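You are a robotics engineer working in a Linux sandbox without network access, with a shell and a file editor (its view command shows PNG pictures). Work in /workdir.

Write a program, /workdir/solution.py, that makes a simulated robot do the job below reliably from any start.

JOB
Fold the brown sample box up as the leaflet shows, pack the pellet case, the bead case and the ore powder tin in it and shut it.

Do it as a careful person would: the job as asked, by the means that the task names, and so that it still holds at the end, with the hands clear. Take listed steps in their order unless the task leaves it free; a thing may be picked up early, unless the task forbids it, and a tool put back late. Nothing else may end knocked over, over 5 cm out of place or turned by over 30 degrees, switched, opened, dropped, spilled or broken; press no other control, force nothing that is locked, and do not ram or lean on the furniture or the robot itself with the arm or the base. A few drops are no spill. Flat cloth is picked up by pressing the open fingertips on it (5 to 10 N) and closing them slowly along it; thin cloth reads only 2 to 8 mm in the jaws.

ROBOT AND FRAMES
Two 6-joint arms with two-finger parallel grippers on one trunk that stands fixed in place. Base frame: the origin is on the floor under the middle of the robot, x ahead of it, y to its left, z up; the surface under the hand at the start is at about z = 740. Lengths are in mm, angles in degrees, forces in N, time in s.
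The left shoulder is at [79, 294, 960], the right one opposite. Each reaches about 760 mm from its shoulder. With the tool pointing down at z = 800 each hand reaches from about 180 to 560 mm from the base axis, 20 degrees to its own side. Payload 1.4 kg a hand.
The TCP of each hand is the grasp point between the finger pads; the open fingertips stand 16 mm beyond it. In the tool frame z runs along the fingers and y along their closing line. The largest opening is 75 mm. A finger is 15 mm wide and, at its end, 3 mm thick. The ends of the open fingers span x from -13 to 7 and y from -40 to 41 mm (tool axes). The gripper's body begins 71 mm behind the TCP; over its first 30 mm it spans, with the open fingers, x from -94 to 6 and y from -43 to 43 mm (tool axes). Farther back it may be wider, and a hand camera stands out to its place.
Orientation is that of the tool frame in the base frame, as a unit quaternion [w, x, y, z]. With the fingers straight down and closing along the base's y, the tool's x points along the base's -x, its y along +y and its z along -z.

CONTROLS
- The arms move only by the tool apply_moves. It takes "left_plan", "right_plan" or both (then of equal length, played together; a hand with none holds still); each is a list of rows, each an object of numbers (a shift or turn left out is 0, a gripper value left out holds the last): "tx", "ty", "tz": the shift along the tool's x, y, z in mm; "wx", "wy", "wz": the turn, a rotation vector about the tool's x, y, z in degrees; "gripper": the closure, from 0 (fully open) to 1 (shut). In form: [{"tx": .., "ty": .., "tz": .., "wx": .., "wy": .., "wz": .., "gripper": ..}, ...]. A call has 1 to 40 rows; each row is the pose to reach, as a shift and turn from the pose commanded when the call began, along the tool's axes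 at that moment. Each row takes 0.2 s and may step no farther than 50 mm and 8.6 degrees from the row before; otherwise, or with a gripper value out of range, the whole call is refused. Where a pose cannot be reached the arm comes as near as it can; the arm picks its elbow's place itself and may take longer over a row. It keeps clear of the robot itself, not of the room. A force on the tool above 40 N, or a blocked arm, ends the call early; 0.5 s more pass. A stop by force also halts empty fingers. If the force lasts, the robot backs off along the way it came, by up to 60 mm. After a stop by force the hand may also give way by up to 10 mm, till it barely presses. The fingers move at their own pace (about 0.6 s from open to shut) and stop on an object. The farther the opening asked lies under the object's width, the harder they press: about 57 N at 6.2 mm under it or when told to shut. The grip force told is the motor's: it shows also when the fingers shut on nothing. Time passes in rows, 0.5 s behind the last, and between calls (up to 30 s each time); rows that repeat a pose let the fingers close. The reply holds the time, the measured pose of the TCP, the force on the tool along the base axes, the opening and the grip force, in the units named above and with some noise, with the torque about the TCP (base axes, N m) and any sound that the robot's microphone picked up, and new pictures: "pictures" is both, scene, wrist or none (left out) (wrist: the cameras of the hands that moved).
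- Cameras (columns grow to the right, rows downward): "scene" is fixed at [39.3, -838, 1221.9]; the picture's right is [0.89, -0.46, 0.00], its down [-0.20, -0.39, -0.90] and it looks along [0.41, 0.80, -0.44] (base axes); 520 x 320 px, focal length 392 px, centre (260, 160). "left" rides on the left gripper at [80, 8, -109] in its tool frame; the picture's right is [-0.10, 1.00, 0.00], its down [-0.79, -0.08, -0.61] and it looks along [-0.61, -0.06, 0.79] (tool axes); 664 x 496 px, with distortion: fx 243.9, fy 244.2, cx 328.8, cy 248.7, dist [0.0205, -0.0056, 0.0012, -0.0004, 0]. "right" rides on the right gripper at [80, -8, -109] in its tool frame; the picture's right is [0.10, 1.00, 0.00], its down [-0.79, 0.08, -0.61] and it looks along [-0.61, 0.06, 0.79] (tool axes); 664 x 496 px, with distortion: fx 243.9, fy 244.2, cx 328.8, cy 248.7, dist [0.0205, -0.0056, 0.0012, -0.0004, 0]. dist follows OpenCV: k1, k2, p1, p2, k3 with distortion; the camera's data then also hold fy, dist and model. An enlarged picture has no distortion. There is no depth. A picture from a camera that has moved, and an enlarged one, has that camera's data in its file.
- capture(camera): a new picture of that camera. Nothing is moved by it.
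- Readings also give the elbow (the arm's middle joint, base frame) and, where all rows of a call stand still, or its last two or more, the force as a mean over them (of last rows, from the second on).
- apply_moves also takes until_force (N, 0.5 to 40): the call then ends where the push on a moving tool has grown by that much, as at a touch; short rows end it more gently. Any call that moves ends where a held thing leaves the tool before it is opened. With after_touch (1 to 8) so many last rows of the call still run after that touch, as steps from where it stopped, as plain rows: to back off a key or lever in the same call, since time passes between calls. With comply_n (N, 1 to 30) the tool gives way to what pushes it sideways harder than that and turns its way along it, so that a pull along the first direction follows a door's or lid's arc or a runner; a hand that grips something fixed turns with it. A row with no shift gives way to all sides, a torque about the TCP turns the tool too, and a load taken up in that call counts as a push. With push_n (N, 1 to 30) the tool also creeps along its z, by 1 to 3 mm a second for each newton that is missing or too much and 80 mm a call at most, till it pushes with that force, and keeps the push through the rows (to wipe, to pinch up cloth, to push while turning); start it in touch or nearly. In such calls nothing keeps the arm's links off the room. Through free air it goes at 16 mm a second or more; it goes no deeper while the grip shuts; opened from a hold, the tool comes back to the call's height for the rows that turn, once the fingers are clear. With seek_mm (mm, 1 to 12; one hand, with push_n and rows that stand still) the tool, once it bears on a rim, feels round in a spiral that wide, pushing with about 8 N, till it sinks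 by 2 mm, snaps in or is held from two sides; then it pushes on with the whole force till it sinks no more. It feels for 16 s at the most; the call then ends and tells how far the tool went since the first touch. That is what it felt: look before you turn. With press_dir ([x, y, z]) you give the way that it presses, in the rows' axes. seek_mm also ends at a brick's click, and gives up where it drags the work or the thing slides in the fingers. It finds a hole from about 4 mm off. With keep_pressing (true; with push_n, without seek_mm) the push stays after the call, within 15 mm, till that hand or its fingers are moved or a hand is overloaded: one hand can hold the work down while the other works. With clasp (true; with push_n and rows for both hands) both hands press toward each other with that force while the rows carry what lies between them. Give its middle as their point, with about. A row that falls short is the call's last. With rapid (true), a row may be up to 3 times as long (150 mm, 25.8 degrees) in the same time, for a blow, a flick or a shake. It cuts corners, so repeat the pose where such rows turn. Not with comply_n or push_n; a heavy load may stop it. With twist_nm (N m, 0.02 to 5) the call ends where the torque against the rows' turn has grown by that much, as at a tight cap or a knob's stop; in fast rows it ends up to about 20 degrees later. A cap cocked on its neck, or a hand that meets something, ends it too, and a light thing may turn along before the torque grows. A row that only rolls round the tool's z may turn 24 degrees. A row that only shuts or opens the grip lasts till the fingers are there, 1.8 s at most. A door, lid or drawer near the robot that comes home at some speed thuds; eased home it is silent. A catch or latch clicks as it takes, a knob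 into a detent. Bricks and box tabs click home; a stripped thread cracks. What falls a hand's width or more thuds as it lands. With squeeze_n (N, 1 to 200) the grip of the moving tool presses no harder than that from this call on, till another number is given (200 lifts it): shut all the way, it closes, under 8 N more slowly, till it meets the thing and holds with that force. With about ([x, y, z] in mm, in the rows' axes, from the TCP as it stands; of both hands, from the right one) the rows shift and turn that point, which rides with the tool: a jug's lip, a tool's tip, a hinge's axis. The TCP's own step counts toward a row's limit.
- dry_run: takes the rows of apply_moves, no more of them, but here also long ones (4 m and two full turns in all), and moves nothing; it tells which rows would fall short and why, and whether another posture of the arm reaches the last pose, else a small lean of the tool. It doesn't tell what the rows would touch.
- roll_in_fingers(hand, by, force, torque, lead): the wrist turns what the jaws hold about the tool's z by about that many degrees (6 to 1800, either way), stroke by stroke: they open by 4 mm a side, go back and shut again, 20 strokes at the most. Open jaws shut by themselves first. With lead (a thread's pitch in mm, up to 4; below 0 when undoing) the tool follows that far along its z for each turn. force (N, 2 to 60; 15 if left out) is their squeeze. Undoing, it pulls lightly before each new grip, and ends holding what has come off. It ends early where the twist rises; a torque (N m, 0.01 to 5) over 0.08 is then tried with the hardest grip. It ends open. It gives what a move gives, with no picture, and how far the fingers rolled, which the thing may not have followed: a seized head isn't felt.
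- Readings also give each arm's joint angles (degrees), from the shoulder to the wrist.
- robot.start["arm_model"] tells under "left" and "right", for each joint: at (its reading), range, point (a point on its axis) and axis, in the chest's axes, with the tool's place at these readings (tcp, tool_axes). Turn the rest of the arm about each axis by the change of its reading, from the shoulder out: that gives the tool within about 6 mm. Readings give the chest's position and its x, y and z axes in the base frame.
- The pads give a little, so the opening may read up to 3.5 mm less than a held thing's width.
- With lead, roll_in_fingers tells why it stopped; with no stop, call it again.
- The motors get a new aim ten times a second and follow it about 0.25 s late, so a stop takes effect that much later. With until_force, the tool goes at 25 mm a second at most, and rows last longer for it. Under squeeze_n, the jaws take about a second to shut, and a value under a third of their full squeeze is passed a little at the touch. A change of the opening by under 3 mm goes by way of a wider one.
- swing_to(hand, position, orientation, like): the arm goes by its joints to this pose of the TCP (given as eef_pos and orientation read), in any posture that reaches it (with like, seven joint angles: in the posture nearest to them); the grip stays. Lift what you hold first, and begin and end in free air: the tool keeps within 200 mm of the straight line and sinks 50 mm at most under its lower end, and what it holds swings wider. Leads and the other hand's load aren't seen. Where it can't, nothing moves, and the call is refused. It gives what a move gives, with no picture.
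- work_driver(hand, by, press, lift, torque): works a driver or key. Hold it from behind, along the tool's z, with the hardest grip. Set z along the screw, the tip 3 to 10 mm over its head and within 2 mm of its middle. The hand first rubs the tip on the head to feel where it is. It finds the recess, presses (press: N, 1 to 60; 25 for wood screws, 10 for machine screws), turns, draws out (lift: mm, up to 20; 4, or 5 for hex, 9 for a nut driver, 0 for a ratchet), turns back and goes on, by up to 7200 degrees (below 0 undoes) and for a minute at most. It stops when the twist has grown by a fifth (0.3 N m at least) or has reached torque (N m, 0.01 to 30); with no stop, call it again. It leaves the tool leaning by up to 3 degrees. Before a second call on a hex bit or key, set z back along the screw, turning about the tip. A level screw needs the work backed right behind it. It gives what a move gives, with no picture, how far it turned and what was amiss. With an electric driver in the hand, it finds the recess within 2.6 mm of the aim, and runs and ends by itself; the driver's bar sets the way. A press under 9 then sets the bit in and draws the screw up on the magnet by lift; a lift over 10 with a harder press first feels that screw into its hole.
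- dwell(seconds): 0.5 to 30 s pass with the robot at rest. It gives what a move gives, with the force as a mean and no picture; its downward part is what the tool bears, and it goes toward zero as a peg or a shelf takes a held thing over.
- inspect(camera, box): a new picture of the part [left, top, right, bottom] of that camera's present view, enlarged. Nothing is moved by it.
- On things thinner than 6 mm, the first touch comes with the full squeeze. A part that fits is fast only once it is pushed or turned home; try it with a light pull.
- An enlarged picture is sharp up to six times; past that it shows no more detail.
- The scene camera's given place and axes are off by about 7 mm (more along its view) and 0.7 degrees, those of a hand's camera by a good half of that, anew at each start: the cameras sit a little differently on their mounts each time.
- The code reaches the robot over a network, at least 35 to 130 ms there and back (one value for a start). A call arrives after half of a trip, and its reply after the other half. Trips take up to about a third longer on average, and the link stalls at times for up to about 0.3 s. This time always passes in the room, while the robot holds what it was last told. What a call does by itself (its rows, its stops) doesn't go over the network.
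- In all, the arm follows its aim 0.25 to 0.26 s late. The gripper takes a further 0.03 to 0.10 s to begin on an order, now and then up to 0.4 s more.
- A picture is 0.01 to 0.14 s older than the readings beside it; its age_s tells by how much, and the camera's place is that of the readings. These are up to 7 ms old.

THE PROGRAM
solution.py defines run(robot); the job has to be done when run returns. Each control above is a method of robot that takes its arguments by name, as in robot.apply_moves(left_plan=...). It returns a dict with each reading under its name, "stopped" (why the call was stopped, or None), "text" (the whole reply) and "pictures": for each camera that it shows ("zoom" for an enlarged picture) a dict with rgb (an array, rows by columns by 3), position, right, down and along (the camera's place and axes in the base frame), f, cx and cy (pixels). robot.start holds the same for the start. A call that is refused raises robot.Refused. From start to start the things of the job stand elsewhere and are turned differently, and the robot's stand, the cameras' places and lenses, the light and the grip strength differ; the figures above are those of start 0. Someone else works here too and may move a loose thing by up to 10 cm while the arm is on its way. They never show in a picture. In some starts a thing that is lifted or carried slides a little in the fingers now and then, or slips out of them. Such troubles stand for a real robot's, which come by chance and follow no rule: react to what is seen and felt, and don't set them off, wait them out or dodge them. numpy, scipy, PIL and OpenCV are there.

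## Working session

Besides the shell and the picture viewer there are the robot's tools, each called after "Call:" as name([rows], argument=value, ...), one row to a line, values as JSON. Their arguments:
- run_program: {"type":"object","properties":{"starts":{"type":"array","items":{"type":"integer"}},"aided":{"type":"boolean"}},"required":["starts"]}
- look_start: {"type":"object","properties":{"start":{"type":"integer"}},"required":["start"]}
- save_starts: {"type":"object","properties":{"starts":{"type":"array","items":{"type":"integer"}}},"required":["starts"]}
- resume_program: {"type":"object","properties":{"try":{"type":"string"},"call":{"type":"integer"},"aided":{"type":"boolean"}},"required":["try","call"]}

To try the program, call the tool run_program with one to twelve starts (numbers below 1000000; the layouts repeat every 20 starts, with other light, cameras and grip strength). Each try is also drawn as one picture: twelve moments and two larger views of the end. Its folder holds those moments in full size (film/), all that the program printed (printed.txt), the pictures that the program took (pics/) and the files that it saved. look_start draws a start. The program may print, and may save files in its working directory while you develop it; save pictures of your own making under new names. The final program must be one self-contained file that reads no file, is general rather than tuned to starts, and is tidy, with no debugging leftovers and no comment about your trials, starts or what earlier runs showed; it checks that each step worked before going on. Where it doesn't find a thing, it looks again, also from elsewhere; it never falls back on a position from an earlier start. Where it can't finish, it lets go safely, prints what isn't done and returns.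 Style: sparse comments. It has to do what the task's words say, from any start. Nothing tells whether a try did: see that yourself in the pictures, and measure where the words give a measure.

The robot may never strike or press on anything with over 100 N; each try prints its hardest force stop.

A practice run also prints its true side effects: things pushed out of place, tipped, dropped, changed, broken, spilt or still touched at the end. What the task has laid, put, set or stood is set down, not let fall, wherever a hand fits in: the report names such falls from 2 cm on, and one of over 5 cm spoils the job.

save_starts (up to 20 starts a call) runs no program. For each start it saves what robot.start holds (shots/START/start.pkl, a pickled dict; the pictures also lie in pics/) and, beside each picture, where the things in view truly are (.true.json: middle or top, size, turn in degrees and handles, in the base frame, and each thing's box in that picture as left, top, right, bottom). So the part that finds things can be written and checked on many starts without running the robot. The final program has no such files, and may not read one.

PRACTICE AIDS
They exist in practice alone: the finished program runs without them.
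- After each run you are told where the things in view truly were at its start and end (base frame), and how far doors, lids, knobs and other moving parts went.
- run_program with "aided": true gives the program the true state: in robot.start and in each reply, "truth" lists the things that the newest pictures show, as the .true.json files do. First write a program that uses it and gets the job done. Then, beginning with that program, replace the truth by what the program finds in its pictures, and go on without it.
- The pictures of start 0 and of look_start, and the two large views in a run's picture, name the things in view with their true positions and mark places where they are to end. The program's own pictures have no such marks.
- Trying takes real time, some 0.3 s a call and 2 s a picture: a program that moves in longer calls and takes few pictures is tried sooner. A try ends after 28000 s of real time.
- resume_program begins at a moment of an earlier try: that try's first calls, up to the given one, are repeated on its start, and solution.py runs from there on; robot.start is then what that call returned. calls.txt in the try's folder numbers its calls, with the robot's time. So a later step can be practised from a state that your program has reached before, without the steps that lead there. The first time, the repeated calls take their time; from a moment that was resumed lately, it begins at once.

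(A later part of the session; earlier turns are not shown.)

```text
truly, parts that move: brown sample box right side turns from 90 (shut) to 0 (open) degrees: -0 at the start, -0 to 130.8 on the way, 91.2 at the end; brown sample box right front ear turns from 90 (shut) to 0 (open) degrees: -0 at the start, -0 to 146.4 on the way, 89.6 at the end; brown sample box front wall turns from 90 (shut) to 0 (open) degrees: -0 at the start, -0 to 90.6 on the way, 89.6 at the end; brown sample box wall top turns from 90 (shut) to 0 (open) degrees: -0 at the start, -0.2 to 94.4 on the way, 79.2 at the end; brown sample box right back ear turns from 90 (shut) to 0 (open) degrees: 0 at the start, 0 to 170.2 on the way, 89.5 at the end; brown sample box inner wall turns from 90 (shut) to 0 (open) degrees: -0 at the start, -0 to 111.4 on the way, 99.9 at the end; brown sample box back wall turns from 90 (shut) to 0 (open) degrees: -0 at the start, -0.7 to 88.1 on the way, 88.1 at the end; brown sample box left side turns from 90 (shut) to 0 (open) degrees: -0 at the start, -0 to 137.2 on the way, 91 at the end
The box is folded, packed and shut.

start 21: the program ran to its end; ended at 695 s after 342 calls; force stops 0; side effects: sample box inner is still touched; sample box left side is still touched; picture: runs/066_start21/film.png
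truly, at the start (base frame, mm): brown sample box middle [354.0, -124.0, 741.0], turned 173.0 degrees; pellet case middle [276.0, 170.0, 749.0], turned 78.0 degrees; brown sample box inside top [354.0, -125.0, 743.0], turned 173.0 degrees; bead case middle [338.0, 253.0, 749.0], turned -9.0 degrees; ore powder tin middle [493.0, 154.0, 749.0], turned -57.0 degrees; brown sample box right front ear middle [258.0, 4.0, 741.0], turned to -0.0 degrees (shut 90.0, open 0.0); brown sample box right side middle [244.0, -110.0, 741.0], turned to -0.0 degrees (shut 90.0, open 0.0); brown sample box front wall middle [368.0, -9.0, 741.0], turned to -0.0 degrees (shut 90.0, open 0.0); brown sample box wall top middle [372.0, 21.0, 741.0], turned to -0.0 degrees (shut 90.0, open 0.0); brown sample box inner wall middle [375.0, 50.0, 741.0], turned to -0.0 degrees (shut 90.0, open 0.0); brown sample box right back ear middle [230.0, -224.0, 741.0], turned to 0.0 degrees (shut 90.0, open 0.0); brown sample box back wall middle [340.0, -239.0, 741.0], turned to -0.0 degrees (shut 90.0, open 0.0); brown sample box left front ear middle [478.0, -23.0, 741.0], turned to -0.0 degrees (shut 90.0, open 0.0); brown sample box left side middle [464.0, -137.0, 741.0], turned to -0.0 degrees (shut 90.0, open 0.0); sample box leaflet middle [577.0, -130.0, 885.0], turned -90.0 degrees; brown sample box left back ear middle [450.0, -251.0, 741.0], turned to 0.0 degrees (shut 90.0, open 0.0)
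truly, at the end (base frame, mm): brown sample box middle [341.0, -120.0, 741.0], turned -176.0 degrees; pellet case middle [276.0, 170.0, 749.0], turned 78.0 degrees; brown sample box inside top [342.0, -122.0, 743.0], turned -176.0 degrees; bead case middle [338.0, 253.0, 749.0], turned -9.0 degrees; ore powder tin middle [493.0, 154.0, 749.0], turned -57.0 degrees; brown sample box left side middle [425.0, -115.0, 768.0], turned to 89.5 degrees (shut 90.0, open 0.0); brown sample box right front ear middle [269.0, -46.0, 777.0], turned to 104.0 degrees (shut 90.0, open 0.0); brown sample box left back ear middle [402.0, -204.0, 768.0], turned to 85.2 degrees (shut 90.0, open 0.0); brown sample box inner wall middle [337.0, -56.0, 817.0], turned to 6.8 degrees (shut 90.0, open 0.0); brown sample box wall top middle [336.0, -34.0, 797.0], turned to 41.1 degrees (shut 90.0, open 0.0); brown sample box right side middle [248.0, -126.0, 766.0], turned to 67.9 degrees (shut 90.0, open 0.0); brown sample box front wall middle [336.0, -31.0, 768.0], turned to 90.5 degrees (shut 90.0, open 0.0); brown sample box back wall middle [349.0, -236.0, 741.0], turned to 0.1 degrees (shut 90.0, open 0.0); brown sample box left front ear middle [391.0, -31.0, 768.0], turned to 90.1 degrees (shut 90.0, open 0.0); sample box leaflet middle [578.0, -130.0, 885.0], turned -90.0 degrees; brown sample box right back ear middle [280.0, -211.0, 777.0], turned to 86.7 degrees (shut 90.0, open 0.0)
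truly, parts that move: brown sample box right front ear turns from 90 (shut) to 0 (open) degrees: -0 at the start, -0 to 149.3 on the way, 104 at the end; brown sample box right side turns from 90 (shut) to 0 (open) degrees: -0 at the start, -0 to 131.4 on the way, 67.9 at the end; brown sample box front wall turns from 90 (shut) to 0 (open) degrees: -0 at the start, -0 to 90.5 on the way, 90.5 at the end; brown sample box wall top turns from 90 (shut) to 0 (open) degrees: -0 at the start, -0.2 to 49.5 on the way, 41.1 at the end; brown sample box inner wall turns from 90 (shut) to 0 (open) degrees: -0 at the start, -0.3 to 13.4 on the way, 6.8 at the end; brown sample box right back ear turns from 90 (shut) to 0 (open) degrees: 0 at the start, -0.4 to 169.6 on the way, 86.7 at the end; brown sample box back wall turns from 90 (shut) to 0 (open) degrees: -0 at the start, -1.3 to 0.1 on the way, 0.1 at the end; brown sample box left front ear turns from 90 (shut) to 0 (open) degrees: -0 at the start, -1.6 to 153.7 on the way, 90.1 at the end
While locking the front wall: an arm was held up.
While locking the front wall: an arm was held up.
While locking the front wall: an arm was held up.
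While locking the front wall: an arm was held up.
While locking the front wall: an arm was held up.

start 22: the program ran to its end; ended at 810 s after 405 calls; force stops 0; side effects: none; picture: runs/066_start22/film.png
truly, at the start (base frame, mm): brown sample box middle [371.0, -190.0, 741.0], turned 174.0 degrees; pellet case middle [437.0, 143.0, 749.0], turned -131.0 degrees; brown sample box inside top [370.0, -192.0, 743.0], turned 174.0 degrees; bead case middle [597.0, 161.0, 749.0], turned -63.0 degrees; ore powder tin middle [486.0, 36.0, 749.0], turned 159.0 degrees; brown sample box right side middle [260.0, -179.0, 741.0], turned to -0.0 degrees (shut 90.0, open 0.0); brown sample box front wall middle [383.0, -75.0, 741.0], turned to -0.0 degrees (shut 90.0, open 0.0); brown sample box back wall middle [358.0, -306.0, 741.0], turned to -0.0 degrees (shut 90.0, open 0.0); brown sample box left side middle [481.0, -202.0, 741.0], turned to -0.0 degrees (shut 90.0, open 0.0); brown sample box right front ear middle [273.0, -64.0, 741.0], turned to -0.0 degrees (shut 90.0, open 0.0); brown sample box wall top middle [386.0, -46.0, 741.0], turned to -0.0 degrees (shut 90.0, open 0.0); brown sample box right back ear middle [249.0, -293.0, 741.0], turned to 0.0 degrees (shut 90.0, open 0.0); brown sample box inner wall middle [389.0, -16.0, 741.0], turned to -0.0 degrees (shut 90.0, open 0.0); brown sample box left front ear middle [492.0, -88.0, 741.0], turned to -0.0 degrees (shut 90.0, open 0.0); brown sample box left back ear middle [468.0, -316.0, 741.0], turned to 0.0 degrees (shut 90.0, open 0.0); sample box leaflet middle [626.0, -180.0, 885.0], turned -90.0 degrees
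truly, at the end (base frame, mm): brown sample box middle [388.0, -106.0, 741.0], turned 177.0 degrees; brown sample box wall top middle [392.0, -20.0, 795.0], turned to 80.4 degrees (shut 90.0, open 0.0); brown sample box right front ear middle [338.0, -18.0, 768.0], turned to 89.6 degrees (shut 90.0, open 0.0); brown sample box front wall middle [392.0, -17.0, 768.0], turned to 89.6 degrees (shut 90.0, open 0.0); brown sample box inner wall middle [392.0, -24.0, 769.0], turned to 98.7 degrees (shut 90.0, open 0.0); brown sample box lid flap middle [392.0, -29.0, 766.0], turned to 85.5 degrees (shut 90.0, open 0.0); brown sample box back wall middle [384.0, -196.0, 768.0], turned to 87.9 degrees (shut 90.0, open 0.0); brown sample box right back ear middle [330.0, -190.0, 768.0], turned to 89.5 degrees (shut 90.0, open 0.0); brown sample box right side middle [305.0, -103.0, 768.0], turned to 90.6 degrees (shut 90.0, open 0.0); brown sample box lid middle [388.0, -113.0, 791.0], turned to 94.3 degrees (shut 90.0, open 0.0); brown sample box right lid wing middle [310.0, -107.0, 770.0], turned to 93.0 degrees (shut 90.0, open 0.0); clean marker middle [273.0, 500.0, 749.0], turned -90.0 degrees; brown sample box left side middle [472.0, -110.0, 768.0], turned to 91.0 degrees (shut 90.0, open 0.0); cloth tray middle [456.0, 479.0, 755.0], turned -90.0 degrees; chute middle [378.0, -723.0, 765.0], turned 90.0 degrees; chute middle [293.0, -723.0, 765.0], turned -90.0 degrees
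truly, parts that move: brown sample box right side turns from 90 (shut) to 0 (open) degrees: -0 at the start, -0 to 130.3 on the way, 90.6 at the end; brown sample box front wall turns from 90 (shut) to 0 (open) degrees: -0 at the start, -0 to 90.5 on the way, 89.6 at the end; brown sample box back wall turns from 90 (shut) to 0 (open) degrees: -0 at the start, -0.9 to 87.9 on the way, 87.9 at the end; brown sample box left side turns from 90 (shut) to 0 (open) degrees: -0 at the start, -0 to 137.3 on the way, 91 at the end; brown sample box right front ear turns from 90 (shut) to 0 (open) degrees: -0 at the start, -0 to 149 on the way, 89.6 at the end; brown sample box wall top turns from 90 (shut) to 0 (open) degrees: -0 at the start, -0.2 to 97.5 on the way, 80.4 at the end; brown sample box right back ear turns from 90 (shut) to 0 (open) degrees: 0 at the start, 0 to 170 on the way, 89.5 at the end; brown sample box inner wall turns from 90 (shut) to 0 (open) degrees: -0 at the start, -0 to 110.6 on the way, 98.7 at the end
The box is folded, packed and shut.

start 24: the program ran to its end; ended at 903 s after 459 calls; force stops 2, the hardest at 40 N; side effects: none; picture: runs/066_start24/film.png
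truly, at the start (base frame, mm): brown sample box middle [467.0, -110.0, 741.0], turned 153.0 degrees; pellet case middle [496.0, 194.0, 749.0], turned 154.0 degrees; brown sample box inside top [466.0, -111.0, 743.0], turned 153.0 degrees; bead case middle [734.0, 203.0, 749.0], turned 132.0 degrees; ore powder tin middle [593.0, 114.0, 749.0], turned -98.0 degrees; brown sample box right back ear middle [316.0, -163.0, 741.0], turned to 0.0 degrees (shut 90.0, open 0.0); brown sample box back wall middle [415.0, -213.0, 741.0], turned to -0.0 degrees (shut 90.0, open 0.0); brown sample box right side middle [368.0, -60.0, 741.0], turned to -0.0 degrees (shut 90.0, open 0.0); brown sample box right lid wing middle [274.0, -270.0, 741.0], turned to 0.0 degrees (shut 90.0, open 0.0); brown sample box lid middle [366.0, -312.0, 741.0], turned to -0.0 degrees (shut 90.0, open 0.0); brown sample box right front ear middle [419.0, 43.0, 741.0], turned to -0.0 degrees (shut 90.0, open 0.0); brown sample box left back ear middle [514.0, -262.0, 741.0], turned to 0.0 degrees (shut 90.0, open 0.0); brown sample box left side middle [566.0, -159.0, 741.0], turned to -0.0 degrees (shut 90.0, open 0.0); brown sample box front wall middle [519.0, -6.0, 741.0], turned to -0.0 degrees (shut 90.0, open 0.0); brown sample box left lid wing middle [454.0, -360.0, 741.0], turned to 0.0 degrees (shut 90.0, open 0.0); brown sample box wall top middle [532.0, 21.0, 741.0], turned to -0.0 degrees (shut 90.0, open 0.0)
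truly, at the end (base frame, mm): brown sample box middle [403.0, -99.0, 741.0], turned 180.0 degrees; brown sample box wall top middle [403.0, -13.0, 795.0], turned to 79.1 degrees (shut 90.0, open 0.0); brown sample box right front ear middle [348.0, -13.0, 768.0], turned to 89.6 degrees (shut 90.0, open 0.0); brown sample box front wall middle [403.0, -10.0, 768.0], turned to 89.6 degrees (shut 90.0, open 0.0); brown sample box inner wall middle [403.0, -17.0, 770.0], turned to 100.0 degrees (shut 90.0, open 0.0); brown sample box lid flap middle [403.0, -22.0, 768.0], turned to 86.1 degrees (shut 90.0, open 0.0); brown sample box right back ear middle [348.0, -185.0, 768.0], turned to 89.5 degrees (shut 90.0, open 0.0); brown sample box back wall middle [402.0, -190.0, 768.0], turned to 87.7 degrees (shut 90.0, open 0.0); brown sample box right side middle [319.0, -99.0, 768.0], turned to 90.7 degrees (shut 90.0, open 0.0); brown sample box lid middle [403.0, -107.0, 792.0], turned to 93.7 degrees (shut 90.0, open 0.0); brown sample box right lid wing middle [324.0, -103.0, 772.0], turned to 92.0 degrees (shut 90.0, open 0.0); chute middle [393.0, -673.0, 765.0], turned -90.0 degrees; chute middle [478.0, -673.0, 765.0], turned 90.0 degrees; brown sample box left side middle [486.0, -100.0, 768.0], turned to 90.7 degrees (shut 90.0, open 0.0); chute middle [393.0, -721.0, 765.0], turned -90.0 degrees; chute middle [478.0, -721.0, 765.0], turned -90.0 degrees
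truly, parts that move: brown sample box right back ear turns from 90 (shut) to 0 (open) degrees: 0 at the start, -0.1 to 169.9 on the way, 89.5 at the end; brown sample box back wall turns from 90 (shut) to 0 (open) degrees: -0 at the start, -1.3 to 90.5 on the way, 87.7 at the end; brown sample box right side turns from 90 (shut) to 0 (open) degrees: -0 at the start, -0 to 127.7 on the way, 90.7 at the end; brown sample box right lid wing turns from 90 (shut) to 0 (open) degrees: 0 at the start, 0 to 172 on the way, 92 at the end; brown sample box lid turns from 90 (shut) to 0 (open) degrees: -0 at the start, -1.6 to 94 on the way, 93.7 at the end; brown sample box right front ear turns from 90 (shut) to 0 (open) degrees: -0 at the start, -0 to 148.4 on the way, 89.6 at the end; brown sample box left back ear turns from 90 (shut) to 0 (open) degrees: 0 at the start, -1.9 to 171.5 on the way, 89.5 at the end; brown sample box left side turns from 90 (shut) to 0 (open) degrees: -0 at the start, -0 to 137.2 on the way, 90.7 at the end
While packing the cases: an arm was held up.
While packing the cases: an arm was held up.
The box is folded, packed and shut.

start 27: the program ran to its end; ended at 1117 s after 545 calls; force stops 9, the hardest at 40 N; side effects: none; picture: runs/066_start27/film.png
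truly, at the start (base frame, mm): brown sample box middle [357.0, -219.0, 741.0], turned -175.0 degrees; pellet case middle [331.0, 34.0, 749.0], turned 32.0 degrees; brown sample box inside top [357.0, -221.0, 743.0], turned -175.0 degrees; bead case middle [441.0, 82.0, 749.0], turned -150.0 degrees; ore powder tin middle [549.0, 0.0, 749.0], turned -123.0 degrees; brown sample box inner wall middle [342.0, -44.0, 741.0], turned to -0.0 degrees (shut 90.0, open 0.0); brown sample box right side middle [246.0, -228.0, 741.0], turned to 0.0 degrees (shut 90.0, open 0.0); brown sample box front wall middle [347.0, -104.0, 741.0], turned to -0.0 degrees (shut 90.0, open 0.0); brown sample box wall top middle [345.0, -74.0, 741.0], turned to -0.0 degrees (shut 90.0, open 0.0); brown sample box back wall middle [366.0, -334.0, 741.0], turned to -0.0 degrees (shut 90.0, open 0.0); brown sample box left side middle [467.0, -210.0, 741.0], turned to -0.0 degrees (shut 90.0, open 0.0); brown sample box right front ear middle [237.0, -113.0, 741.0], turned to -0.0 degrees (shut 90.0, open 0.0); brown sample box right back ear middle [256.0, -343.0, 741.0], turned to 0.0 degrees (shut 90.0, open 0.0); brown sample box left front ear middle [457.0, -95.0, 741.0], turned to -0.0 degrees (shut 90.0, open 0.0); brown sample box left back ear middle [476.0, -324.0, 741.0], turned to 0.0 degrees (shut 90.0, open 0.0); sample box leaflet middle [625.0, -278.0, 885.0], turned -89.0 degrees
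truly, at the end (base frame, mm): brown sample box middle [409.0, -100.0, 741.0], turned 178.0 degrees; brown sample box wall top middle [412.0, -14.0, 795.0], turned to 79.5 degrees (shut 90.0, open 0.0); brown sample box right front ear middle [358.0, -12.0, 768.0], turned to 89.6 degrees (shut 90.0, open 0.0); brown sample box front wall middle [412.0, -11.0, 768.0], turned to 89.6 degrees (shut 90.0, open 0.0); brown sample box inner wall middle [412.0, -18.0, 770.0], turned to 99.6 degrees (shut 90.0, open 0.0); brown sample box lid flap middle [412.0, -23.0, 766.0], turned to 85.4 degrees (shut 90.0, open 0.0); cloth tray middle [456.0, 379.0, 755.0], turned -90.0 degrees; clean marker middle [273.0, 400.0, 749.0], turned -90.0 degrees; sample box leaflet middle [625.0, -278.0, 885.0], turned -89.0 degrees; brown sample box back wall middle [406.0, -190.0, 768.0], turned to 87.8 degrees (shut 90.0, open 0.0); brown sample box right back ear middle [352.0, -184.0, 768.0], turned to 89.5 degrees (shut 90.0, open 0.0); brown sample box right side middle [325.0, -97.0, 768.0], turned to 90.6 degrees (shut 90.0, open 0.0); brown sample box lid middle [409.0, -107.0, 791.0], turned to 94.4 degrees (shut 90.0, open 0.0); brown sample box right lid wing middle [330.0, -102.0, 770.0], turned to 91.6 degrees (shut 90.0, open 0.0); brown sample box left side middle [493.0, -103.0, 768.0], turned to 90.8 degrees (shut 90.0, open 0.0); brown sample box left lid wing middle [488.0, -108.0, 770.0], turned to 90.9 degrees (shut 90.0, open 0.0)
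truly, parts that move: brown sample box inner wall turns from 90 (shut) to 0 (open) degrees: -0 at the start, -0 to 110.9 on the way, 99.6 at the end; brown sample box right side turns from 90 (shut) to 0 (open) degrees: 0 at the start, 0 to 130.6 on the way, 90.6 at the end; brown sample box front wall turns from 90 (shut) to 0 (open) degrees: -0 at the start, -0 to 90.5 on the way, 89.6 at the end; brown sample box wall top turns from 90 (shut) to 0 (open) degrees: -0 at the start, -0.2 to 97.1 on the way, 79.5 at the end; brown sample box back wall turns from 90 (shut) to 0 (open) degrees: -0 at the start, -0.9 to 87.8 on the way, 87.8 at the end; brown sample box left side turns from 90 (shut) to 0 (open) degrees: -0 at the start, -0 to 136.8 on the way, 90.8 at the end; brown sample box right front ear turns from 90 (shut) to 0 (open) degrees: -0 at the start, -0 to 147.9 on the way, 89.6 at the end; brown sample box right back ear turns from 90 (shut) to 0 (open) degrees: 0 at the start, -0.3 to 169.4 on the way, 89.5 at the end
While making room: an arm was held up.
While making room: an arm was held up.
While shutting the lid: the lid is not shut.
The box is folded, packed and shut.

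start 31: the program ran to its end; ended at 906 s after 460 calls; force stops 0; side effects: none; picture: runs/066_start31/film.png
truly, at the start (base frame, mm): brown sample box middle [459.0, -218.0, 741.0], turned 171.0 degrees; pellet case middle [523.0, 84.0, 749.0], turned 148.0 degrees; brown sample box inside top [458.0, -220.0, 743.0], turned 171.0 degrees; bead case middle [426.0, 79.0, 749.0], turned 69.0 degrees; ore powder tin middle [346.0, 37.0, 749.0], turned -6.0 degrees; brown sample box right side middle [349.0, -202.0, 741.0], turned to -0.0 degrees (shut 90.0, open 0.0); brown sample box right back ear middle [332.0, -316.0, 741.0], turned to 0.0 degrees (shut 90.0, open 0.0); brown sample box right front ear middle [367.0, -88.0, 741.0], turned to -0.0 degrees (shut 90.0, open 0.0); clean marker middle [373.0, 450.0, 749.0], turned -90.0 degrees; brown sample box back wall middle [441.0, -333.0, 741.0], turned to -0.0 degrees (shut 90.0, open 0.0); brown sample box front wall middle [476.0, -104.0, 741.0], turned to -0.0 degrees (shut 90.0, open 0.0); brown sample box wall top middle [480.0, -74.0, 741.0], turned to -0.0 degrees (shut 90.0, open 0.0); brown sample box right lid wing middle [325.0, -431.0, 741.0], turned to 0.0 degrees (shut 90.0, open 0.0); brown sample box inner wall middle [485.0, -45.0, 741.0], turned to -0.0 degrees (shut 90.0, open 0.0); brown sample box left side middle [568.0, -235.0, 741.0], turned to -0.0 degrees (shut 90.0, open 0.0); brown sample box lid middle [425.0, -442.0, 741.0], turned to -0.0 degrees (shut 90.0, open 0.0)
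truly, at the end (base frame, mm): brown sample box middle [419.0, -99.0, 741.0], turned 179.0 degrees; brown sample box wall top middle [420.0, -13.0, 795.0], turned to 81.1 degrees (shut 90.0, open 0.0); brown sample box front wall middle [420.0, -10.0, 768.0], turned to 89.5 degrees (shut 90.0, open 0.0); brown sample box inner wall middle [420.0, -17.0, 769.0], turned to 98.0 degrees (shut 90.0, open 0.0); brown sample box lid flap middle [420.0, -21.0, 766.0], turned to 85.4 degrees (shut 90.0, open 0.0); brown sample box back wall middle [417.0, -189.0, 768.0], turned to 87.9 degrees (shut 90.0, open 0.0); brown sample box right side middle [335.0, -98.0, 768.0], turned to 90.9 degrees (shut 90.0, open 0.0); brown sample box right lid wing middle [340.0, -102.0, 770.0], turned to 92.2 degrees (shut 90.0, open 0.0); brown sample box lid middle [419.0, -106.0, 791.0], turned to 94.4 degrees (shut 90.0, open 0.0); brown sample box left side middle [502.0, -100.0, 768.0], turned to 90.7 degrees (shut 90.0, open 0.0); cloth tray middle [556.0, 429.0, 755.0], turned -90.0 degrees; sample box leaflet middle [716.0, -304.0, 885.0], turned -90.0 degrees; chute middle [393.0, -773.0, 765.0], turned -90.0 degrees; chute middle [478.0, -773.0, 765.0], turned 90.0 degrees
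truly, parts that move: brown sample box right side turns from 90 (shut) to 0 (open) degrees: -0 at the start, -0 to 126.9 on the way, 90.9 at the end; brown sample box right back ear turns from 90 (shut) to 0 (open) degrees: 0 at the start, 0 to 170.4 on the way, 89.5 at the end; brown sample box right front ear turns from 90 (shut) to 0 (open) degrees: -0 at the start, -0 to 148.8 on the way, 89.6 at the end; brown sample box back wall turns from 90 (shut) to 0 (open) degrees: -0 at the start, -1.4 to 90.5 on the way, 87.9 at the end; brown sample box front wall turns from 90 (shut) to 0 (open) degrees: -0 at the start, -0.1 to 90.5 on the way, 89.5 at the end; brown sample box wall top turns from 90 (shut) to 0 (open) degrees: -0 at the start, -0.2 to 96.4 on the way, 81.1 at the end; brown sample box right lid wing turns from 90 (shut) to 0 (open) degrees: 0 at the start, 0 to 172 on the way, 92.2 at the end; brown sample box inner wall turns from 90 (shut) to 0 (open) degrees: -0 at the start, -0 to 111 on the way, 98 at the end
While packing the cases: the left hand does not hold the bead case.
The box is folded, packed and shut.

start 32: the program ran to its end; ended at 878 s after 443 calls; force stops 1, the hardest at 40 N; side effects: none; picture: runs/066_start32/film.png
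truly, at the start (base frame, mm): brown sample box middle [419.0, -179.0, 741.0], turned 173.0 degrees; pellet case middle [314.0, 36.0, 749.0], turned -47.0 degrees; brown sample box inside top [419.0, -181.0, 743.0], turned 173.0 degrees; bead case middle [362.0, 129.0, 749.0], turned -61.0 degrees; ore powder tin middle [546.0, 137.0, 749.0], turned -141.0 degrees; clean marker middle [323.0, 450.0, 749.0], turned -90.0 degrees; brown sample box right side middle [309.0, -165.0, 741.0], turned to -0.0 degrees (shut 90.0, open 0.0); cloth tray middle [506.0, 429.0, 755.0], turned -90.0 degrees; brown sample box right back ear middle [295.0, -279.0, 741.0], turned to 0.0 degrees (shut 90.0, open 0.0); brown sample box right front ear middle [324.0, -51.0, 741.0], turned to -0.0 degrees (shut 90.0, open 0.0); brown sample box back wall middle [404.0, -294.0, 741.0], turned to -0.0 degrees (shut 90.0, open 0.0); brown sample box front wall middle [433.0, -64.0, 741.0], turned to -0.0 degrees (shut 90.0, open 0.0); brown sample box wall top middle [437.0, -35.0, 741.0], turned to -0.0 degrees (shut 90.0, open 0.0); brown sample box inner wall middle [441.0, -5.0, 741.0], turned to -0.0 degrees (shut 90.0, open 0.0); brown sample box right lid wing middle [291.0, -395.0, 741.0], turned to 0.0 degrees (shut 90.0, open 0.0); brown sample box left side middle [529.0, -193.0, 741.0], turned to -0.0 degrees (shut 90.0, open 0.0)
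truly, at the end (base frame, mm): brown sample box middle [407.0, -95.0, 741.0], turned 179.0 degrees; brown sample box wall top middle [409.0, -9.0, 795.0], turned to 80.4 degrees (shut 90.0, open 0.0); brown sample box right front ear middle [354.0, -8.0, 768.0], turned to 89.6 degrees (shut 90.0, open 0.0); brown sample box front wall middle [409.0, -5.0, 768.0], turned to 89.6 degrees (shut 90.0, open 0.0); brown sample box inner wall middle [408.0, -12.0, 769.0], turned to 98.7 degrees (shut 90.0, open 0.0); brown sample box lid flap middle [408.0, -17.0, 766.0], turned to 85.5 degrees (shut 90.0, open 0.0); clean marker middle [323.0, 450.0, 749.0], turned -90.0 degrees; brown sample box back wall middle [406.0, -185.0, 768.0], turned to 87.9 degrees (shut 90.0, open 0.0); brown sample box right back ear middle [351.0, -180.0, 768.0], turned to 89.5 degrees (shut 90.0, open 0.0); brown sample box right side middle [323.0, -93.0, 768.0], turned to 90.6 degrees (shut 90.0, open 0.0); brown sample box right lid wing middle [328.0, -98.0, 770.0], turned to 91.8 degrees (shut 90.0, open 0.0); brown sample box lid middle [407.0, -102.0, 791.0], turned to 94.3 degrees (shut 90.0, open 0.0); cloth tray middle [506.0, 429.0, 755.0], turned -90.0 degrees; brown sample box left side middle [491.0, -96.0, 768.0], turned to 90.9 degrees (shut 90.0, open 0.0); sample box leaflet middle [676.0, -256.0, 885.0], turned -91.0 degrees; chute middle [343.0, -773.0, 765.0], turned -90.0 degrees
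truly, parts that move: brown sample box right side turns from 90 (shut) to 0 (open) degrees: -0 at the start, -0 to 129.1 on the way, 90.6 at the end; brown sample box right back ear turns from 90 (shut) to 0 (open) degrees: 0 at the start, -0.7 to 170.4 on the way, 89.5 at the end; brown sample box right front ear turns from 90 (shut) to 0 (open) degrees: -0 at the start, -0 to 150.4 on the way, 89.6 at the end; brown sample box back wall turns from 90 (shut) to 0 (open) degrees: -0 at the start, -1 to 90.5 on the way, 87.9 at the end; brown sample box front wall turns from 90 (shut) to 0 (open) degrees: -0 at the start, -0 to 90.5 on the way, 89.6 at the end; brown sample box wall top turns from 90 (shut) to 0 (open) degrees: -0 at the start, -0.2 to 96.3 on the way, 80.4 at the end; brown sample box inner wall turns from 90 (shut) to 0 (open) degrees: -0 at the start, -0 to 111.3 on the way, 98.7 at the end; brown sample box right lid wing turns from 90 (shut) to 0 (open) degrees: 0 at the start, 0 to 172 on the way, 91.8 at the end
While raising the sides: an arm was held up.
The box is folded, packed and shut.

start 33: the program ran to its end; ended at 877 s after 447 calls; force stops 0; side effects: none; picture: runs/066_start33/film.png
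truly, at the start (base frame, mm): brown sample box middle [319.0, -229.0, 741.0], turned 160.0 degrees; pellet case middle [269.0, 55.0, 749.0], turned 100.0 degrees; brown sample box inside top [319.0, -230.0, 743.0], turned 160.0 degrees; bead case middle [524.0, 57.0, 749.0], turned 169.0 degrees; ore powder tin middle [253.0, 132.0, 749.0], turned 76.0 degrees; brown sample box right side middle [215.0, -190.0, 741.0], turned to -0.0 degrees (shut 90.0, open 0.0); brown sample box front wall middle [360.0, -120.0, 741.0], turned to -0.0 degrees (shut 90.0, open 0.0); brown sample box right front ear middle [256.0, -82.0, 741.0], turned to -0.0 degrees (shut 90.0, open 0.0); brown sample box wall top middle [370.0, -92.0, 741.0], turned to -0.0 degrees (shut 90.0, open 0.0); brown sample box inner wall middle [380.0, -64.0, 741.0], turned to -0.0 degrees (shut 90.0, open 0.0); brown sample box back wall middle [279.0, -337.0, 741.0], turned to -0.0 degrees (shut 90.0, open 0.0); brown sample box right back ear middle [175.0, -298.0, 741.0], turned to 0.0 degrees (shut 90.0, open 0.0); brown sample box left side middle [423.0, -267.0, 741.0], turned to -0.0 degrees (shut 90.0, open 0.0); brown sample box left front ear middle [463.0, -159.0, 741.0], turned to -0.0 degrees (shut 90.0, open 0.0); sample box leaflet middle [576.0, -230.0, 885.0], turned -90.0 degrees; brown sample box left back ear middle [383.0, -375.0, 741.0], turned to 0.0 degrees (shut 90.0, open 0.0)
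truly, at the end (base frame, mm): brown sample box middle [387.0, -99.0, 741.0], turned 180.0 degrees; brown sample box wall top middle [388.0, -13.0, 795.0], turned to 80.7 degrees (shut 90.0, open 0.0); brown sample box right front ear middle [333.0, -13.0, 768.0], turned to 89.6 degrees (shut 90.0, open 0.0); brown sample box front wall middle [388.0, -10.0, 768.0], turned to 89.5 degrees (shut 90.0, open 0.0); brown sample box inner wall middle [388.0, -17.0, 769.0], turned to 98.5 degrees (shut 90.0, open 0.0); brown sample box lid flap middle [388.0, -21.0, 766.0], turned to 85.8 degrees (shut 90.0, open 0.0); cloth tray middle [406.0, 429.0, 755.0], turned -90.0 degrees; brown sample box back wall middle [387.0, -189.0, 768.0], turned to 88.1 degrees (shut 90.0, open 0.0); sample box leaflet middle [578.0, -230.0, 885.0], turned -90.0 degrees; brown sample box right back ear middle [332.0, -185.0, 768.0], turned to 89.5 degrees (shut 90.0, open 0.0); brown sample box lid middle [387.0, -106.0, 791.0], turned to 94.1 degrees (shut 90.0, open 0.0); brown sample box right side middle [304.0, -99.0, 768.0], turned to 90.5 degrees (shut 90.0, open 0.0); brown sample box right lid wing middle [309.0, -103.0, 770.0], turned to 91.8 degrees (shut 90.0, open 0.0); brown sample box left side middle [471.0, -100.0, 768.0], turned to 90.7 degrees (shut 90.0, open 0.0); chute middle [328.0, -773.0, 765.0], turned 90.0 degrees; chute middle [243.0, -773.0, 765.0], turned -90.0 degrees
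truly, parts that move: brown sample box right side turns from 90 (shut) to 0 (open) degrees: -0 at the start, -0 to 131.1 on the way, 90.5 at the end; brown sample box front wall turns from 90 (shut) to 0 (open) degrees: -0 at the start, -0.1 to 90.5 on the way, 89.5 at the end; brown sample box right front ear turns from 90 (shut) to 0 (open) degrees: -0 at the start, -0 to 148.7 on the way, 89.6 at the end; brown sample box wall top turns from 90 (shut) to 0 (open) degrees: -0 at the start, -0.2 to 96.8 on the way, 80.7 at the end; brown sample box inner wall turns from 90 (shut) to 0 (open) degrees: -0 at the start, -0 to 110.7 on the way, 98.5 at the end; brown sample box back wall turns from 90 (shut) to 0 (open) degrees: -0 at the start, -1.2 to 88.1 on the way, 88.1 at the end; brown sample box right back ear turns from 90 (shut) to 0 (open) degrees: 0 at the start, 0 to 171.3 on the way, 89.5 at the end; brown sample box left side turns from 90 (shut) to 0 (open) degrees: -0 at the start, -0 to 137.1 on the way, 90.7 at the end
The box is folded, packed and shut.

start 28: the program ran to its end; ended at 832 s after 422 calls; force stops 0; side effects: none; picture: runs/066_start28/film.png
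truly, at the start (base frame, mm): brown sample box middle [440.0, -103.0, 741.0], turned 166.0 degrees; pellet case middle [480.0, 141.0, 749.0], turned -20.0 degrees; brown sample box inside top [439.0, -105.0, 743.0], turned 166.0 degrees; bead case middle [583.0, 228.0, 749.0], turned -129.0 degrees; ore powder tin middle [619.0, 123.0, 749.0], turned 105.0 degrees; clean marker middle [373.0, 500.0, 749.0], turned -90.0 degrees; brown sample box right side middle [332.0, -76.0, 741.0], turned to -0.0 degrees (shut 90.0, open 0.0); brown sample box right back ear middle [304.0, -187.0, 741.0], turned to 0.0 degrees (shut 90.0, open 0.0); brown sample box right front ear middle [361.0, 36.0, 741.0], turned to -0.0 degrees (shut 90.0, open 0.0); brown sample box back wall middle [411.0, -215.0, 741.0], turned to -0.0 degrees (shut 90.0, open 0.0); brown sample box right lid wing middle [285.0, -301.0, 741.0], turned to 0.0 degrees (shut 90.0, open 0.0); cloth tray middle [556.0, 479.0, 755.0], turned -90.0 degrees; brown sample box front wall middle [468.0, 9.0, 741.0], turned to -0.0 degrees (shut 90.0, open 0.0); brown sample box wall top middle [476.0, 38.0, 741.0], turned to -0.0 degrees (shut 90.0, open 0.0); brown sample box inner wall middle [483.0, 66.0, 741.0], turned to -0.0 degrees (shut 90.0, open 0.0); brown sample box lid middle [383.0, -322.0, 741.0], turned to -0.0 degrees (shut 90.0, open 0.0)
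truly, at the end (base frame, mm): brown sample box middle [411.0, -106.0, 741.0], turned 178.0 degrees; brown sample box wall top middle [414.0, -20.0, 795.0], turned to 80.6 degrees (shut 90.0, open 0.0); brown sample box right front ear middle [359.0, -19.0, 768.0], turned to 89.6 degrees (shut 90.0, open 0.0); brown sample box front wall middle [414.0, -17.0, 768.0], turned to 89.5 degrees (shut 90.0, open 0.0); brown sample box inner wall middle [413.0, -24.0, 769.0], turned to 98.5 degrees (shut 90.0, open 0.0); brown sample box lid flap middle [413.0, -29.0, 766.0], turned to 85.8 degrees (shut 90.0, open 0.0); brown sample box back wall middle [408.0, -196.0, 768.0], turned to 88.2 degrees (shut 90.0, open 0.0); brown sample box right back ear middle [354.0, -190.0, 768.0], turned to 89.5 degrees (shut 90.0, open 0.0); brown sample box right side middle [327.0, -104.0, 768.0], turned to 90.7 degrees (shut 90.0, open 0.0); brown sample box right lid wing middle [332.0, -108.0, 770.0], turned to 92.4 degrees (shut 90.0, open 0.0); brown sample box lid middle [410.0, -113.0, 791.0], turned to 94.1 degrees (shut 90.0, open 0.0); clean marker middle [373.0, 500.0, 749.0], turned -90.0 degrees; brown sample box left side middle [494.0, -109.0, 768.0], turned to 90.9 degrees (shut 90.0, open 0.0); chute middle [393.0, -723.0, 765.0], turned -90.0 degrees; chute middle [478.0, -723.0, 765.0], turned 90.0 degrees; cloth tray middle [556.0, 479.0, 755.0], turned -90.0 degrees
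truly, parts that move: brown sample box right side turns from 90 (shut) to 0 (open) degrees: -0 at the start, -0 to 130.7 on the way, 90.7 at the end; brown sample box right back ear turns from 90 (shut) to 0 (open) degrees: 0 at the start, -0.3 to 170 on the way, 89.5 at the end; brown sample box right front ear turns from 90 (shut) to 0 (open) degrees: -0 at the start, -0 to 152 on the way, 89.6 at the end; brown sample box back wall turns from 90 (shut) to 0 (open) degrees: -0 at the start, -1.6 to 90.5 on the way, 88.2 at the end; brown sample box right lid wing turns from 90 (shut) to 0 (open) degrees: 0 at the start, 0 to 172 on the way, 92.4 at the end; brown sample box front wall turns from 90 (shut) to 0 (open) degrees: -0 at the start, -0 to 90.5 on the way, 89.5 at the end; brown sample box wall top turns from 90 (shut) to 0 (open) degrees: -0 at the start, -0.2 to 96.9 on the way, 80.6 at the end; brown sample box inner wall turns from 90 (shut) to 0 (open) degrees: -0 at the start, -0 to 111 on the way, 98.5 at the end
The box is folded, packed and shut.

start 29: the program ran to its end; ended at 921 s after 472 calls; force stops 0; side effects: none; picture: runs/066_start29/film.png
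truly, at the start (base frame, mm): brown sample box middle [405.0, -250.0, 741.0], turned -177.0 degrees; pellet case middle [389.0, 143.0, 749.0], turned 17.0 degrees; brown sample box inside top [405.0, -252.0, 743.0], turned -177.0 degrees; bead case middle [364.0, 65.0, 749.0], turned 177.0 degrees; ore powder tin middle [519.0, 47.0, 749.0], turned 83.0 degrees; brown sample box front wall middle [398.0, -134.0, 741.0], turned to -0.0 degrees (shut 90.0, open 0.0); clean marker middle [273.0, 450.0, 749.0], turned -90.0 degrees; brown sample box right front ear middle [288.0, -141.0, 741.0], turned to -0.0 degrees (shut 90.0, open 0.0); brown sample box wall top middle [397.0, -105.0, 741.0], turned to -0.0 degrees (shut 90.0, open 0.0); brown sample box inner wall middle [395.0, -75.0, 741.0], turned to -0.0 degrees (shut 90.0, open 0.0); brown sample box right side middle [294.0, -256.0, 741.0], turned to -0.0 degrees (shut 90.0, open 0.0); cloth tray middle [456.0, 429.0, 755.0], turned -90.0 degrees; brown sample box left front ear middle [509.0, -129.0, 741.0], turned to -0.0 degrees (shut 90.0, open 0.0); brown sample box left side middle [515.0, -244.0, 741.0], turned to -0.0 degrees (shut 90.0, open 0.0); sample box leaflet middle [613.0, -235.0, 885.0], turned -87.0 degrees; brown sample box back wall middle [411.0, -366.0, 741.0], turned to -0.0 degrees (shut 90.0, open 0.0)
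truly, at the end (base frame, mm): brown sample box middle [392.0, -109.0, 741.0], turned 178.0 degrees; brown sample box wall top middle [396.0, -23.0, 795.0], turned to 79.8 degrees (shut 90.0, open 0.0); brown sample box right front ear middle [341.0, -21.0, 768.0], turned to 89.6 degrees (shut 90.0, open 0.0); brown sample box front wall middle [396.0, -19.0, 768.0], turned to 89.6 degrees (shut 90.0, open 0.0); brown sample box inner wall middle [396.0, -26.0, 770.0], turned to 99.3 degrees (shut 90.0, open 0.0); brown sample box lid flap middle [395.0, -31.0, 766.0], turned to 85.6 degrees (shut 90.0, open 0.0); brown sample box back wall middle [389.0, -198.0, 768.0], turned to 88.0 degrees (shut 90.0, open 0.0); brown sample box right side middle [309.0, -105.0, 768.0], turned to 90.7 degrees (shut 90.0, open 0.0); brown sample box lid middle [392.0, -115.0, 791.0], turned to 94.3 degrees (shut 90.0, open 0.0); clean marker middle [273.0, 450.0, 749.0], turned -90.0 degrees; brown sample box right lid wing middle [313.0, -110.0, 770.0], turned to 91.3 degrees (shut 90.0, open 0.0); cloth tray middle [456.0, 429.0, 755.0], turned -90.0 degrees; brown sample box left side middle [476.0, -112.0, 768.0], turned to 90.7 degrees (shut 90.0, open 0.0); sample box leaflet middle [613.0, -235.0, 885.0], turned -87.0 degrees; chute middle [293.0, -773.0, 765.0], turned -90.0 degrees; chute middle [378.0, -773.0, 765.0], turned 90.0 degrees
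truly, parts that move: brown sample box front wall turns from 90 (shut) to 0 (open) degrees: -0 at the start, -0 to 90.5 on the way, 89.6 at the end; brown sample box right front ear turns from 90 (shut) to 0 (open) degrees: -0 at the start, -0 to 150.3 on the way, 89.6 at the end; brown sample box wall top turns from 90 (shut) to 0 (open) degrees: -0 at the start, -0.3 to 96.8 on the way, 79.8 at the end; brown sample box inner wall turns from 90 (shut) to 0 (open) degrees: -0 at the start, -0 to 111.3 on the way, 99.3 at the end; brown sample box right side turns from 90 (shut) to 0 (open) degrees: -0 at the start, -0 to 129.5 on the way, 90.7 at the end; brown sample box left front ear turns from 90 (shut) to 0 (open) degrees: -0 at the start, -1.8 to 152.3 on the way, 89.6 at the end; brown sample box left side turns from 90 (shut) to 0 (open) degrees: -0 at the start, -0 to 137.1 on the way, 90.7 at the end; brown sample box back wall turns from 90 (shut) to 0 (open) degrees: -0 at the start, -1.3 to 90.5 on the way, 88 at the end
The box is folded, packed and shut.
```

```bash
cd /workdir && cp -r src src_066; for s in 37 21; do echo "--- $s"; grep -n -m1 -B7 -A24 "PRINT" runs/066_start$s/out.txt | cut -c1-260; done
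```

```text
--- 37
55-#335 t637 measure_panel:1177 r [383.9 -97.3   1.7] e [15.9 -2.3 -0.3]  s0.98 d1.5 NW=69(70)
56-#342 t657 measure_panel:1177 r [384.4 -97.5   2.1] e [15.4 -2.5  0.1]  s0.97 d1.7 NW=93(93)
57-== raise_back #342 t657 08:32:21 
58-#348 t667 raise_back:1355 r [385.7 -98.    2. ] e [15.7 -2.  -0. ]  s0.97 d1.7
59-#358 t699 raise_back:1372 l [385.8 -98.4   2.4] e [14.8 -3.4 -0.6]  s0.88 d1.2 back=26 lid=-4
60-== pack #358 t699 08:33:30 
61-#361 t704 pellet case [348.2 174.4   0. ] e [16.2 -2.6] uv [-26.3 274.1]
62:PRINT While packing the cases: the left hand does not hold the pellet case.
63-== pack #366 t715 08:33:44 
64-#369 t718 pellet case [389.4 113.6   0. ] e [12.4 -1.4] uv [ 12.3 211.7]
65-#372 t721 pellet case [390.8 113.4   0. ] e [13.8 -1.6] uv [ 13.7 211.4]
66-#379 t735 pellet case [349.  -62.4   0. ] e [16.  -1.4] uv [-35.3  37.5]
67-#382 t740 pack:1612 l [385.7 -96.3   2.6] e [15.7 -3.3 -0.4]  s0.88 d1.2
68-#386 t747 bead case [526.6 245.6  22.5] e [16.6 -3.4] uv [156.5 335. ]
69-#393 t764 bead case [ 389.4 -132.4   37.5] e [16.4 -5.4] uv [  2.1 -36.3]
70-#396 t768 pack:1612 l [385.2 -96.2   2.6] e [15.2 -3.2 -0.4]  s0.88 d1.2
71-   #398 travel:1007 >> stopped in row 7 (left hand): the arm was blocked (forearm on something outside); the commanded pose is now the measured ['the left forearm leant on something, up to 34 N']
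72-PRINT While packing the cases: an arm was held up.
73-== pack #400 t778 08:34:59 
74-   #403 travel:1007 >> stopped in row 7 (left hand): the arm was blocked (forearm on something outside); the commanded pose is now the measured ['the left forearm leant on something, up to 10 N']
75-PRINT While packing the cases: an arm was held up.
76-== pack #405 t786 08:35:07 
77-   #408 travel:1007 >> stopped in row 7 (left hand): the arm was blocked (forearm on something outside); the commanded pose is now the measured ['the left forearm leant on something, up to 37 N', 'hardest press of base, trunk or arm so far: 32 N']
78-PRINT While packing the cases: an arm was held up.
79-   #409 loosen:1072 >>  ['hardest press of base, trunk or arm so far: 32 N']
80-   #410 rise:941 >>  ['hardest press of base, trunk or arm so far: 32 N']
81-== pack #410 t794 08:35:15 
82-   #411 travel:1004 >>  ['hardest press of base, trunk or arm so far: 32 N']
83-   #412 travel:1005 >>  ['hardest press of base, trunk or arm so far: 32 N']
84-   #413 travel:1007 >> stopped in row 7 (left hand): the force on the tool passed its limit at 40 N (the readings are from after the stop); the ['the left forearm leant on something, up to 25 N', 'hardest press of base, trunk or arm so far: 32 N']
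85-PRINT While packing the cases: an arm was held up.
86-   #414 loosen:1072 >>  ['hardest press of base, trunk or arm so far: 32 N']
--- 21
32-#180 t344 fold_ear:1237 l [ 341.6 -136.3   -1.9] e [-1.4  2.7  1.1]  s0.98 d1.2 FFE=78(78) NFE=74(59)
33-#184 t349 fold_ears:1252 l [ 342.  -136.4   -2. ] e [-1.   2.6  1. ]  s0.98 d1.2 FS=74(74) NFE=74(59)
34-== fold_front #184 t349 08:25:09 
35-#188 t356 fold_front:1323 l [ 342.7 -135.    -1.8] e [-0.3  4.   1.2]  s0.98 d1.2 FS=75(74) NFE=74(59)
36-#194 t363 fold_front:1328 l [ 342.6 -134.2   -1.9] e [-0.4  3.8  1.1]  s0.98 d1.2 NFE=74(59)
37-#208 t393 fold_front:1334 l [ 337.7 -100.1   -1.9] e [-2.3  3.9  1.1]  s0.99 d1.3 front=48(46) top=16(19) FFE=78(86)
38-   #210 roll_over:1300 >>  ["left hand out of reach, approached as far as the arm can: row 13 (row 13: the arm would meet the robot's body; short by 7.0 mm and 2.0 degrees)"]
39:PRINT While locking the front wall: an arm was held up.
40-== fold_front #212 t406 08:26:51 
41-#215 t412 fold_front:1323 l [ 340.  -173.1    2.1] e [0.  3.9 1.1]  s0.77 d1.2 top=16(24) FS=76(74)
42-#215 t412 fold_front:1323 l [ 339.9 -173.2    2.1] e [-0.1  3.8  1.1]  s0.99 d1.3 front=50(50) top=104(24) inner=103(1) FS=75(74) FFE=79(78) FBE=87(88) NS=70(70) NFE=78(76) NBE=88(88)
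43-#224 t434 slide:1053 r [ 344.3 -118.2    1.4] e [0.3 3.8 1.4]  s0.98 d1.5 front=50(39) top=104(21) inner=103(0)
44-#233 t452 slide:1053 r [ 344.6 -103.     0.9] e [-1.4  4.   0.9]  s0.98 d1.6 front=50(40) top=104(21) inner=103(0)
45-#240 t464 fold_front:1334 l [ 341.5 -105.     0.5] e [-2.5  3.   0.5]  s0.75 d1.3 front=89(40) top=15(21) inner=103(0) FFE=79(85)
46-#240 t464 fold_front:1334 l [ 340.8 -105.7    0.6] e [-3.2  2.3  0.6]  s0.69 d1.5 front=87(40) top=25(21) inner=67(0) FS=89(89) FFE=84(85) FBE=89(87) NS=71(70) NFE=75(75) NBE=88(87)
47-#243 t470 fold_front:1334 l [ 342.3 -104.5    0.5] e [-1.7  3.5  0.5]  s0.74 d1.3 front=87(40) top=17(21) inner=103(0) FFE=79(85)
48-#243 t470 fold_front:1334 l [ 341.8 -104.5    0.6] e [-2.2  3.5  0.6]  s0.75 d1.3 front=86(40) top=9(21) inner=86(0) FS=89(89) FFE=84(85) FBE=89(87) NS=71(70) NFE=72(75) NBE=88(87)
49-#246 t477 fold_front:1334 l [ 342.1 -103.8    0.5] e [-1.9  4.2  0.5]  s0.69 d1.3 front=81(40) top=1(21) inner=103(0) FFE=79(85)
50-#246 t477 fold_front:1334 l [ 342.5 -103.5    0.4] e [-1.5  4.5  0.4]  s0.70 d1.3 front=77(40) top=89(21) inner=83(0) FS=90(89) FFE=87(85) FBE=89(87) NS=70(70) NFE=73(75) NBE=87(87)
51-#249 t486 fold_front:1334 l [341.5 -92.    0.5] e [-1.5 16.   0.5]  s0.83 d2.6 front=43(40) top=20(21) inner=103(0) FFE=79(85)
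52-   #251 roll_over:1300 >>  ["left hand out of reach, approached as far as the arm can: row 7 (row 7: the arm would meet the robot's body; short by 9.0 mm and 3.0 degrees)"]
53-PRINT While locking the front wall: an arm was held up.
54-== fold_front #253 t496 08:29:17 
55-#256 t502 fold_front:1323 l [ 336.8 -104.9    1.1] e [-2.2  4.1  1.1]  s0.74 d1.2 inner=103(-0) FS=74(74)
56-#256 t502 fold_front:1323 l [ 336.7 -105.     1.1] e [-2.3  4.   1.1]  s0.99 d1.2 front=42(40) top=3(20) inner=15(-0) FS=74(74) FFE=78(78) FBE=85(85) NS=70(69) NFE=73(76) NBE=88(87)
57-#263 t513 fold_front:1334 l [ 334.6 -105.6    0.9] e [-0.4  3.4  0.9]  s0.99 d1.2 front=36(39) top=13(20) inner=14(-0) FFE=79(85)
58-   #265 roll_over:1300 >>  ["left hand out of reach, approached as far as the arm can: row 14 (row 14: the arm would meet the robot's body; short by 16.0 mm and 3.0 degrees)"]
59-PRINT While locking the front wall: an arm was held up.
60-== fold_front #267 t527 08:30:04 
61-#270 t533 fold_front:1323 l [ 333.5 -151.8    5.6] e [0.5 4.2 0.6]  s0.80 d1.1 front=36(51) top=13(24) inner=14(1) FS=75(74)
62-#279 t551 slide:1053 r [ 341.8 -121.8    3.6] e [-0.2  4.2  0.6]  s0.98 d1.5 front=36(42) top=13(23) inner=14(1)
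63-#286 t568 slide:1053 r [ 342.1 -103.1    2.3] e [-0.9  4.9  1.3]  s0.98 d1.6 front=36(42) top=13(22) inner=14(1)
```

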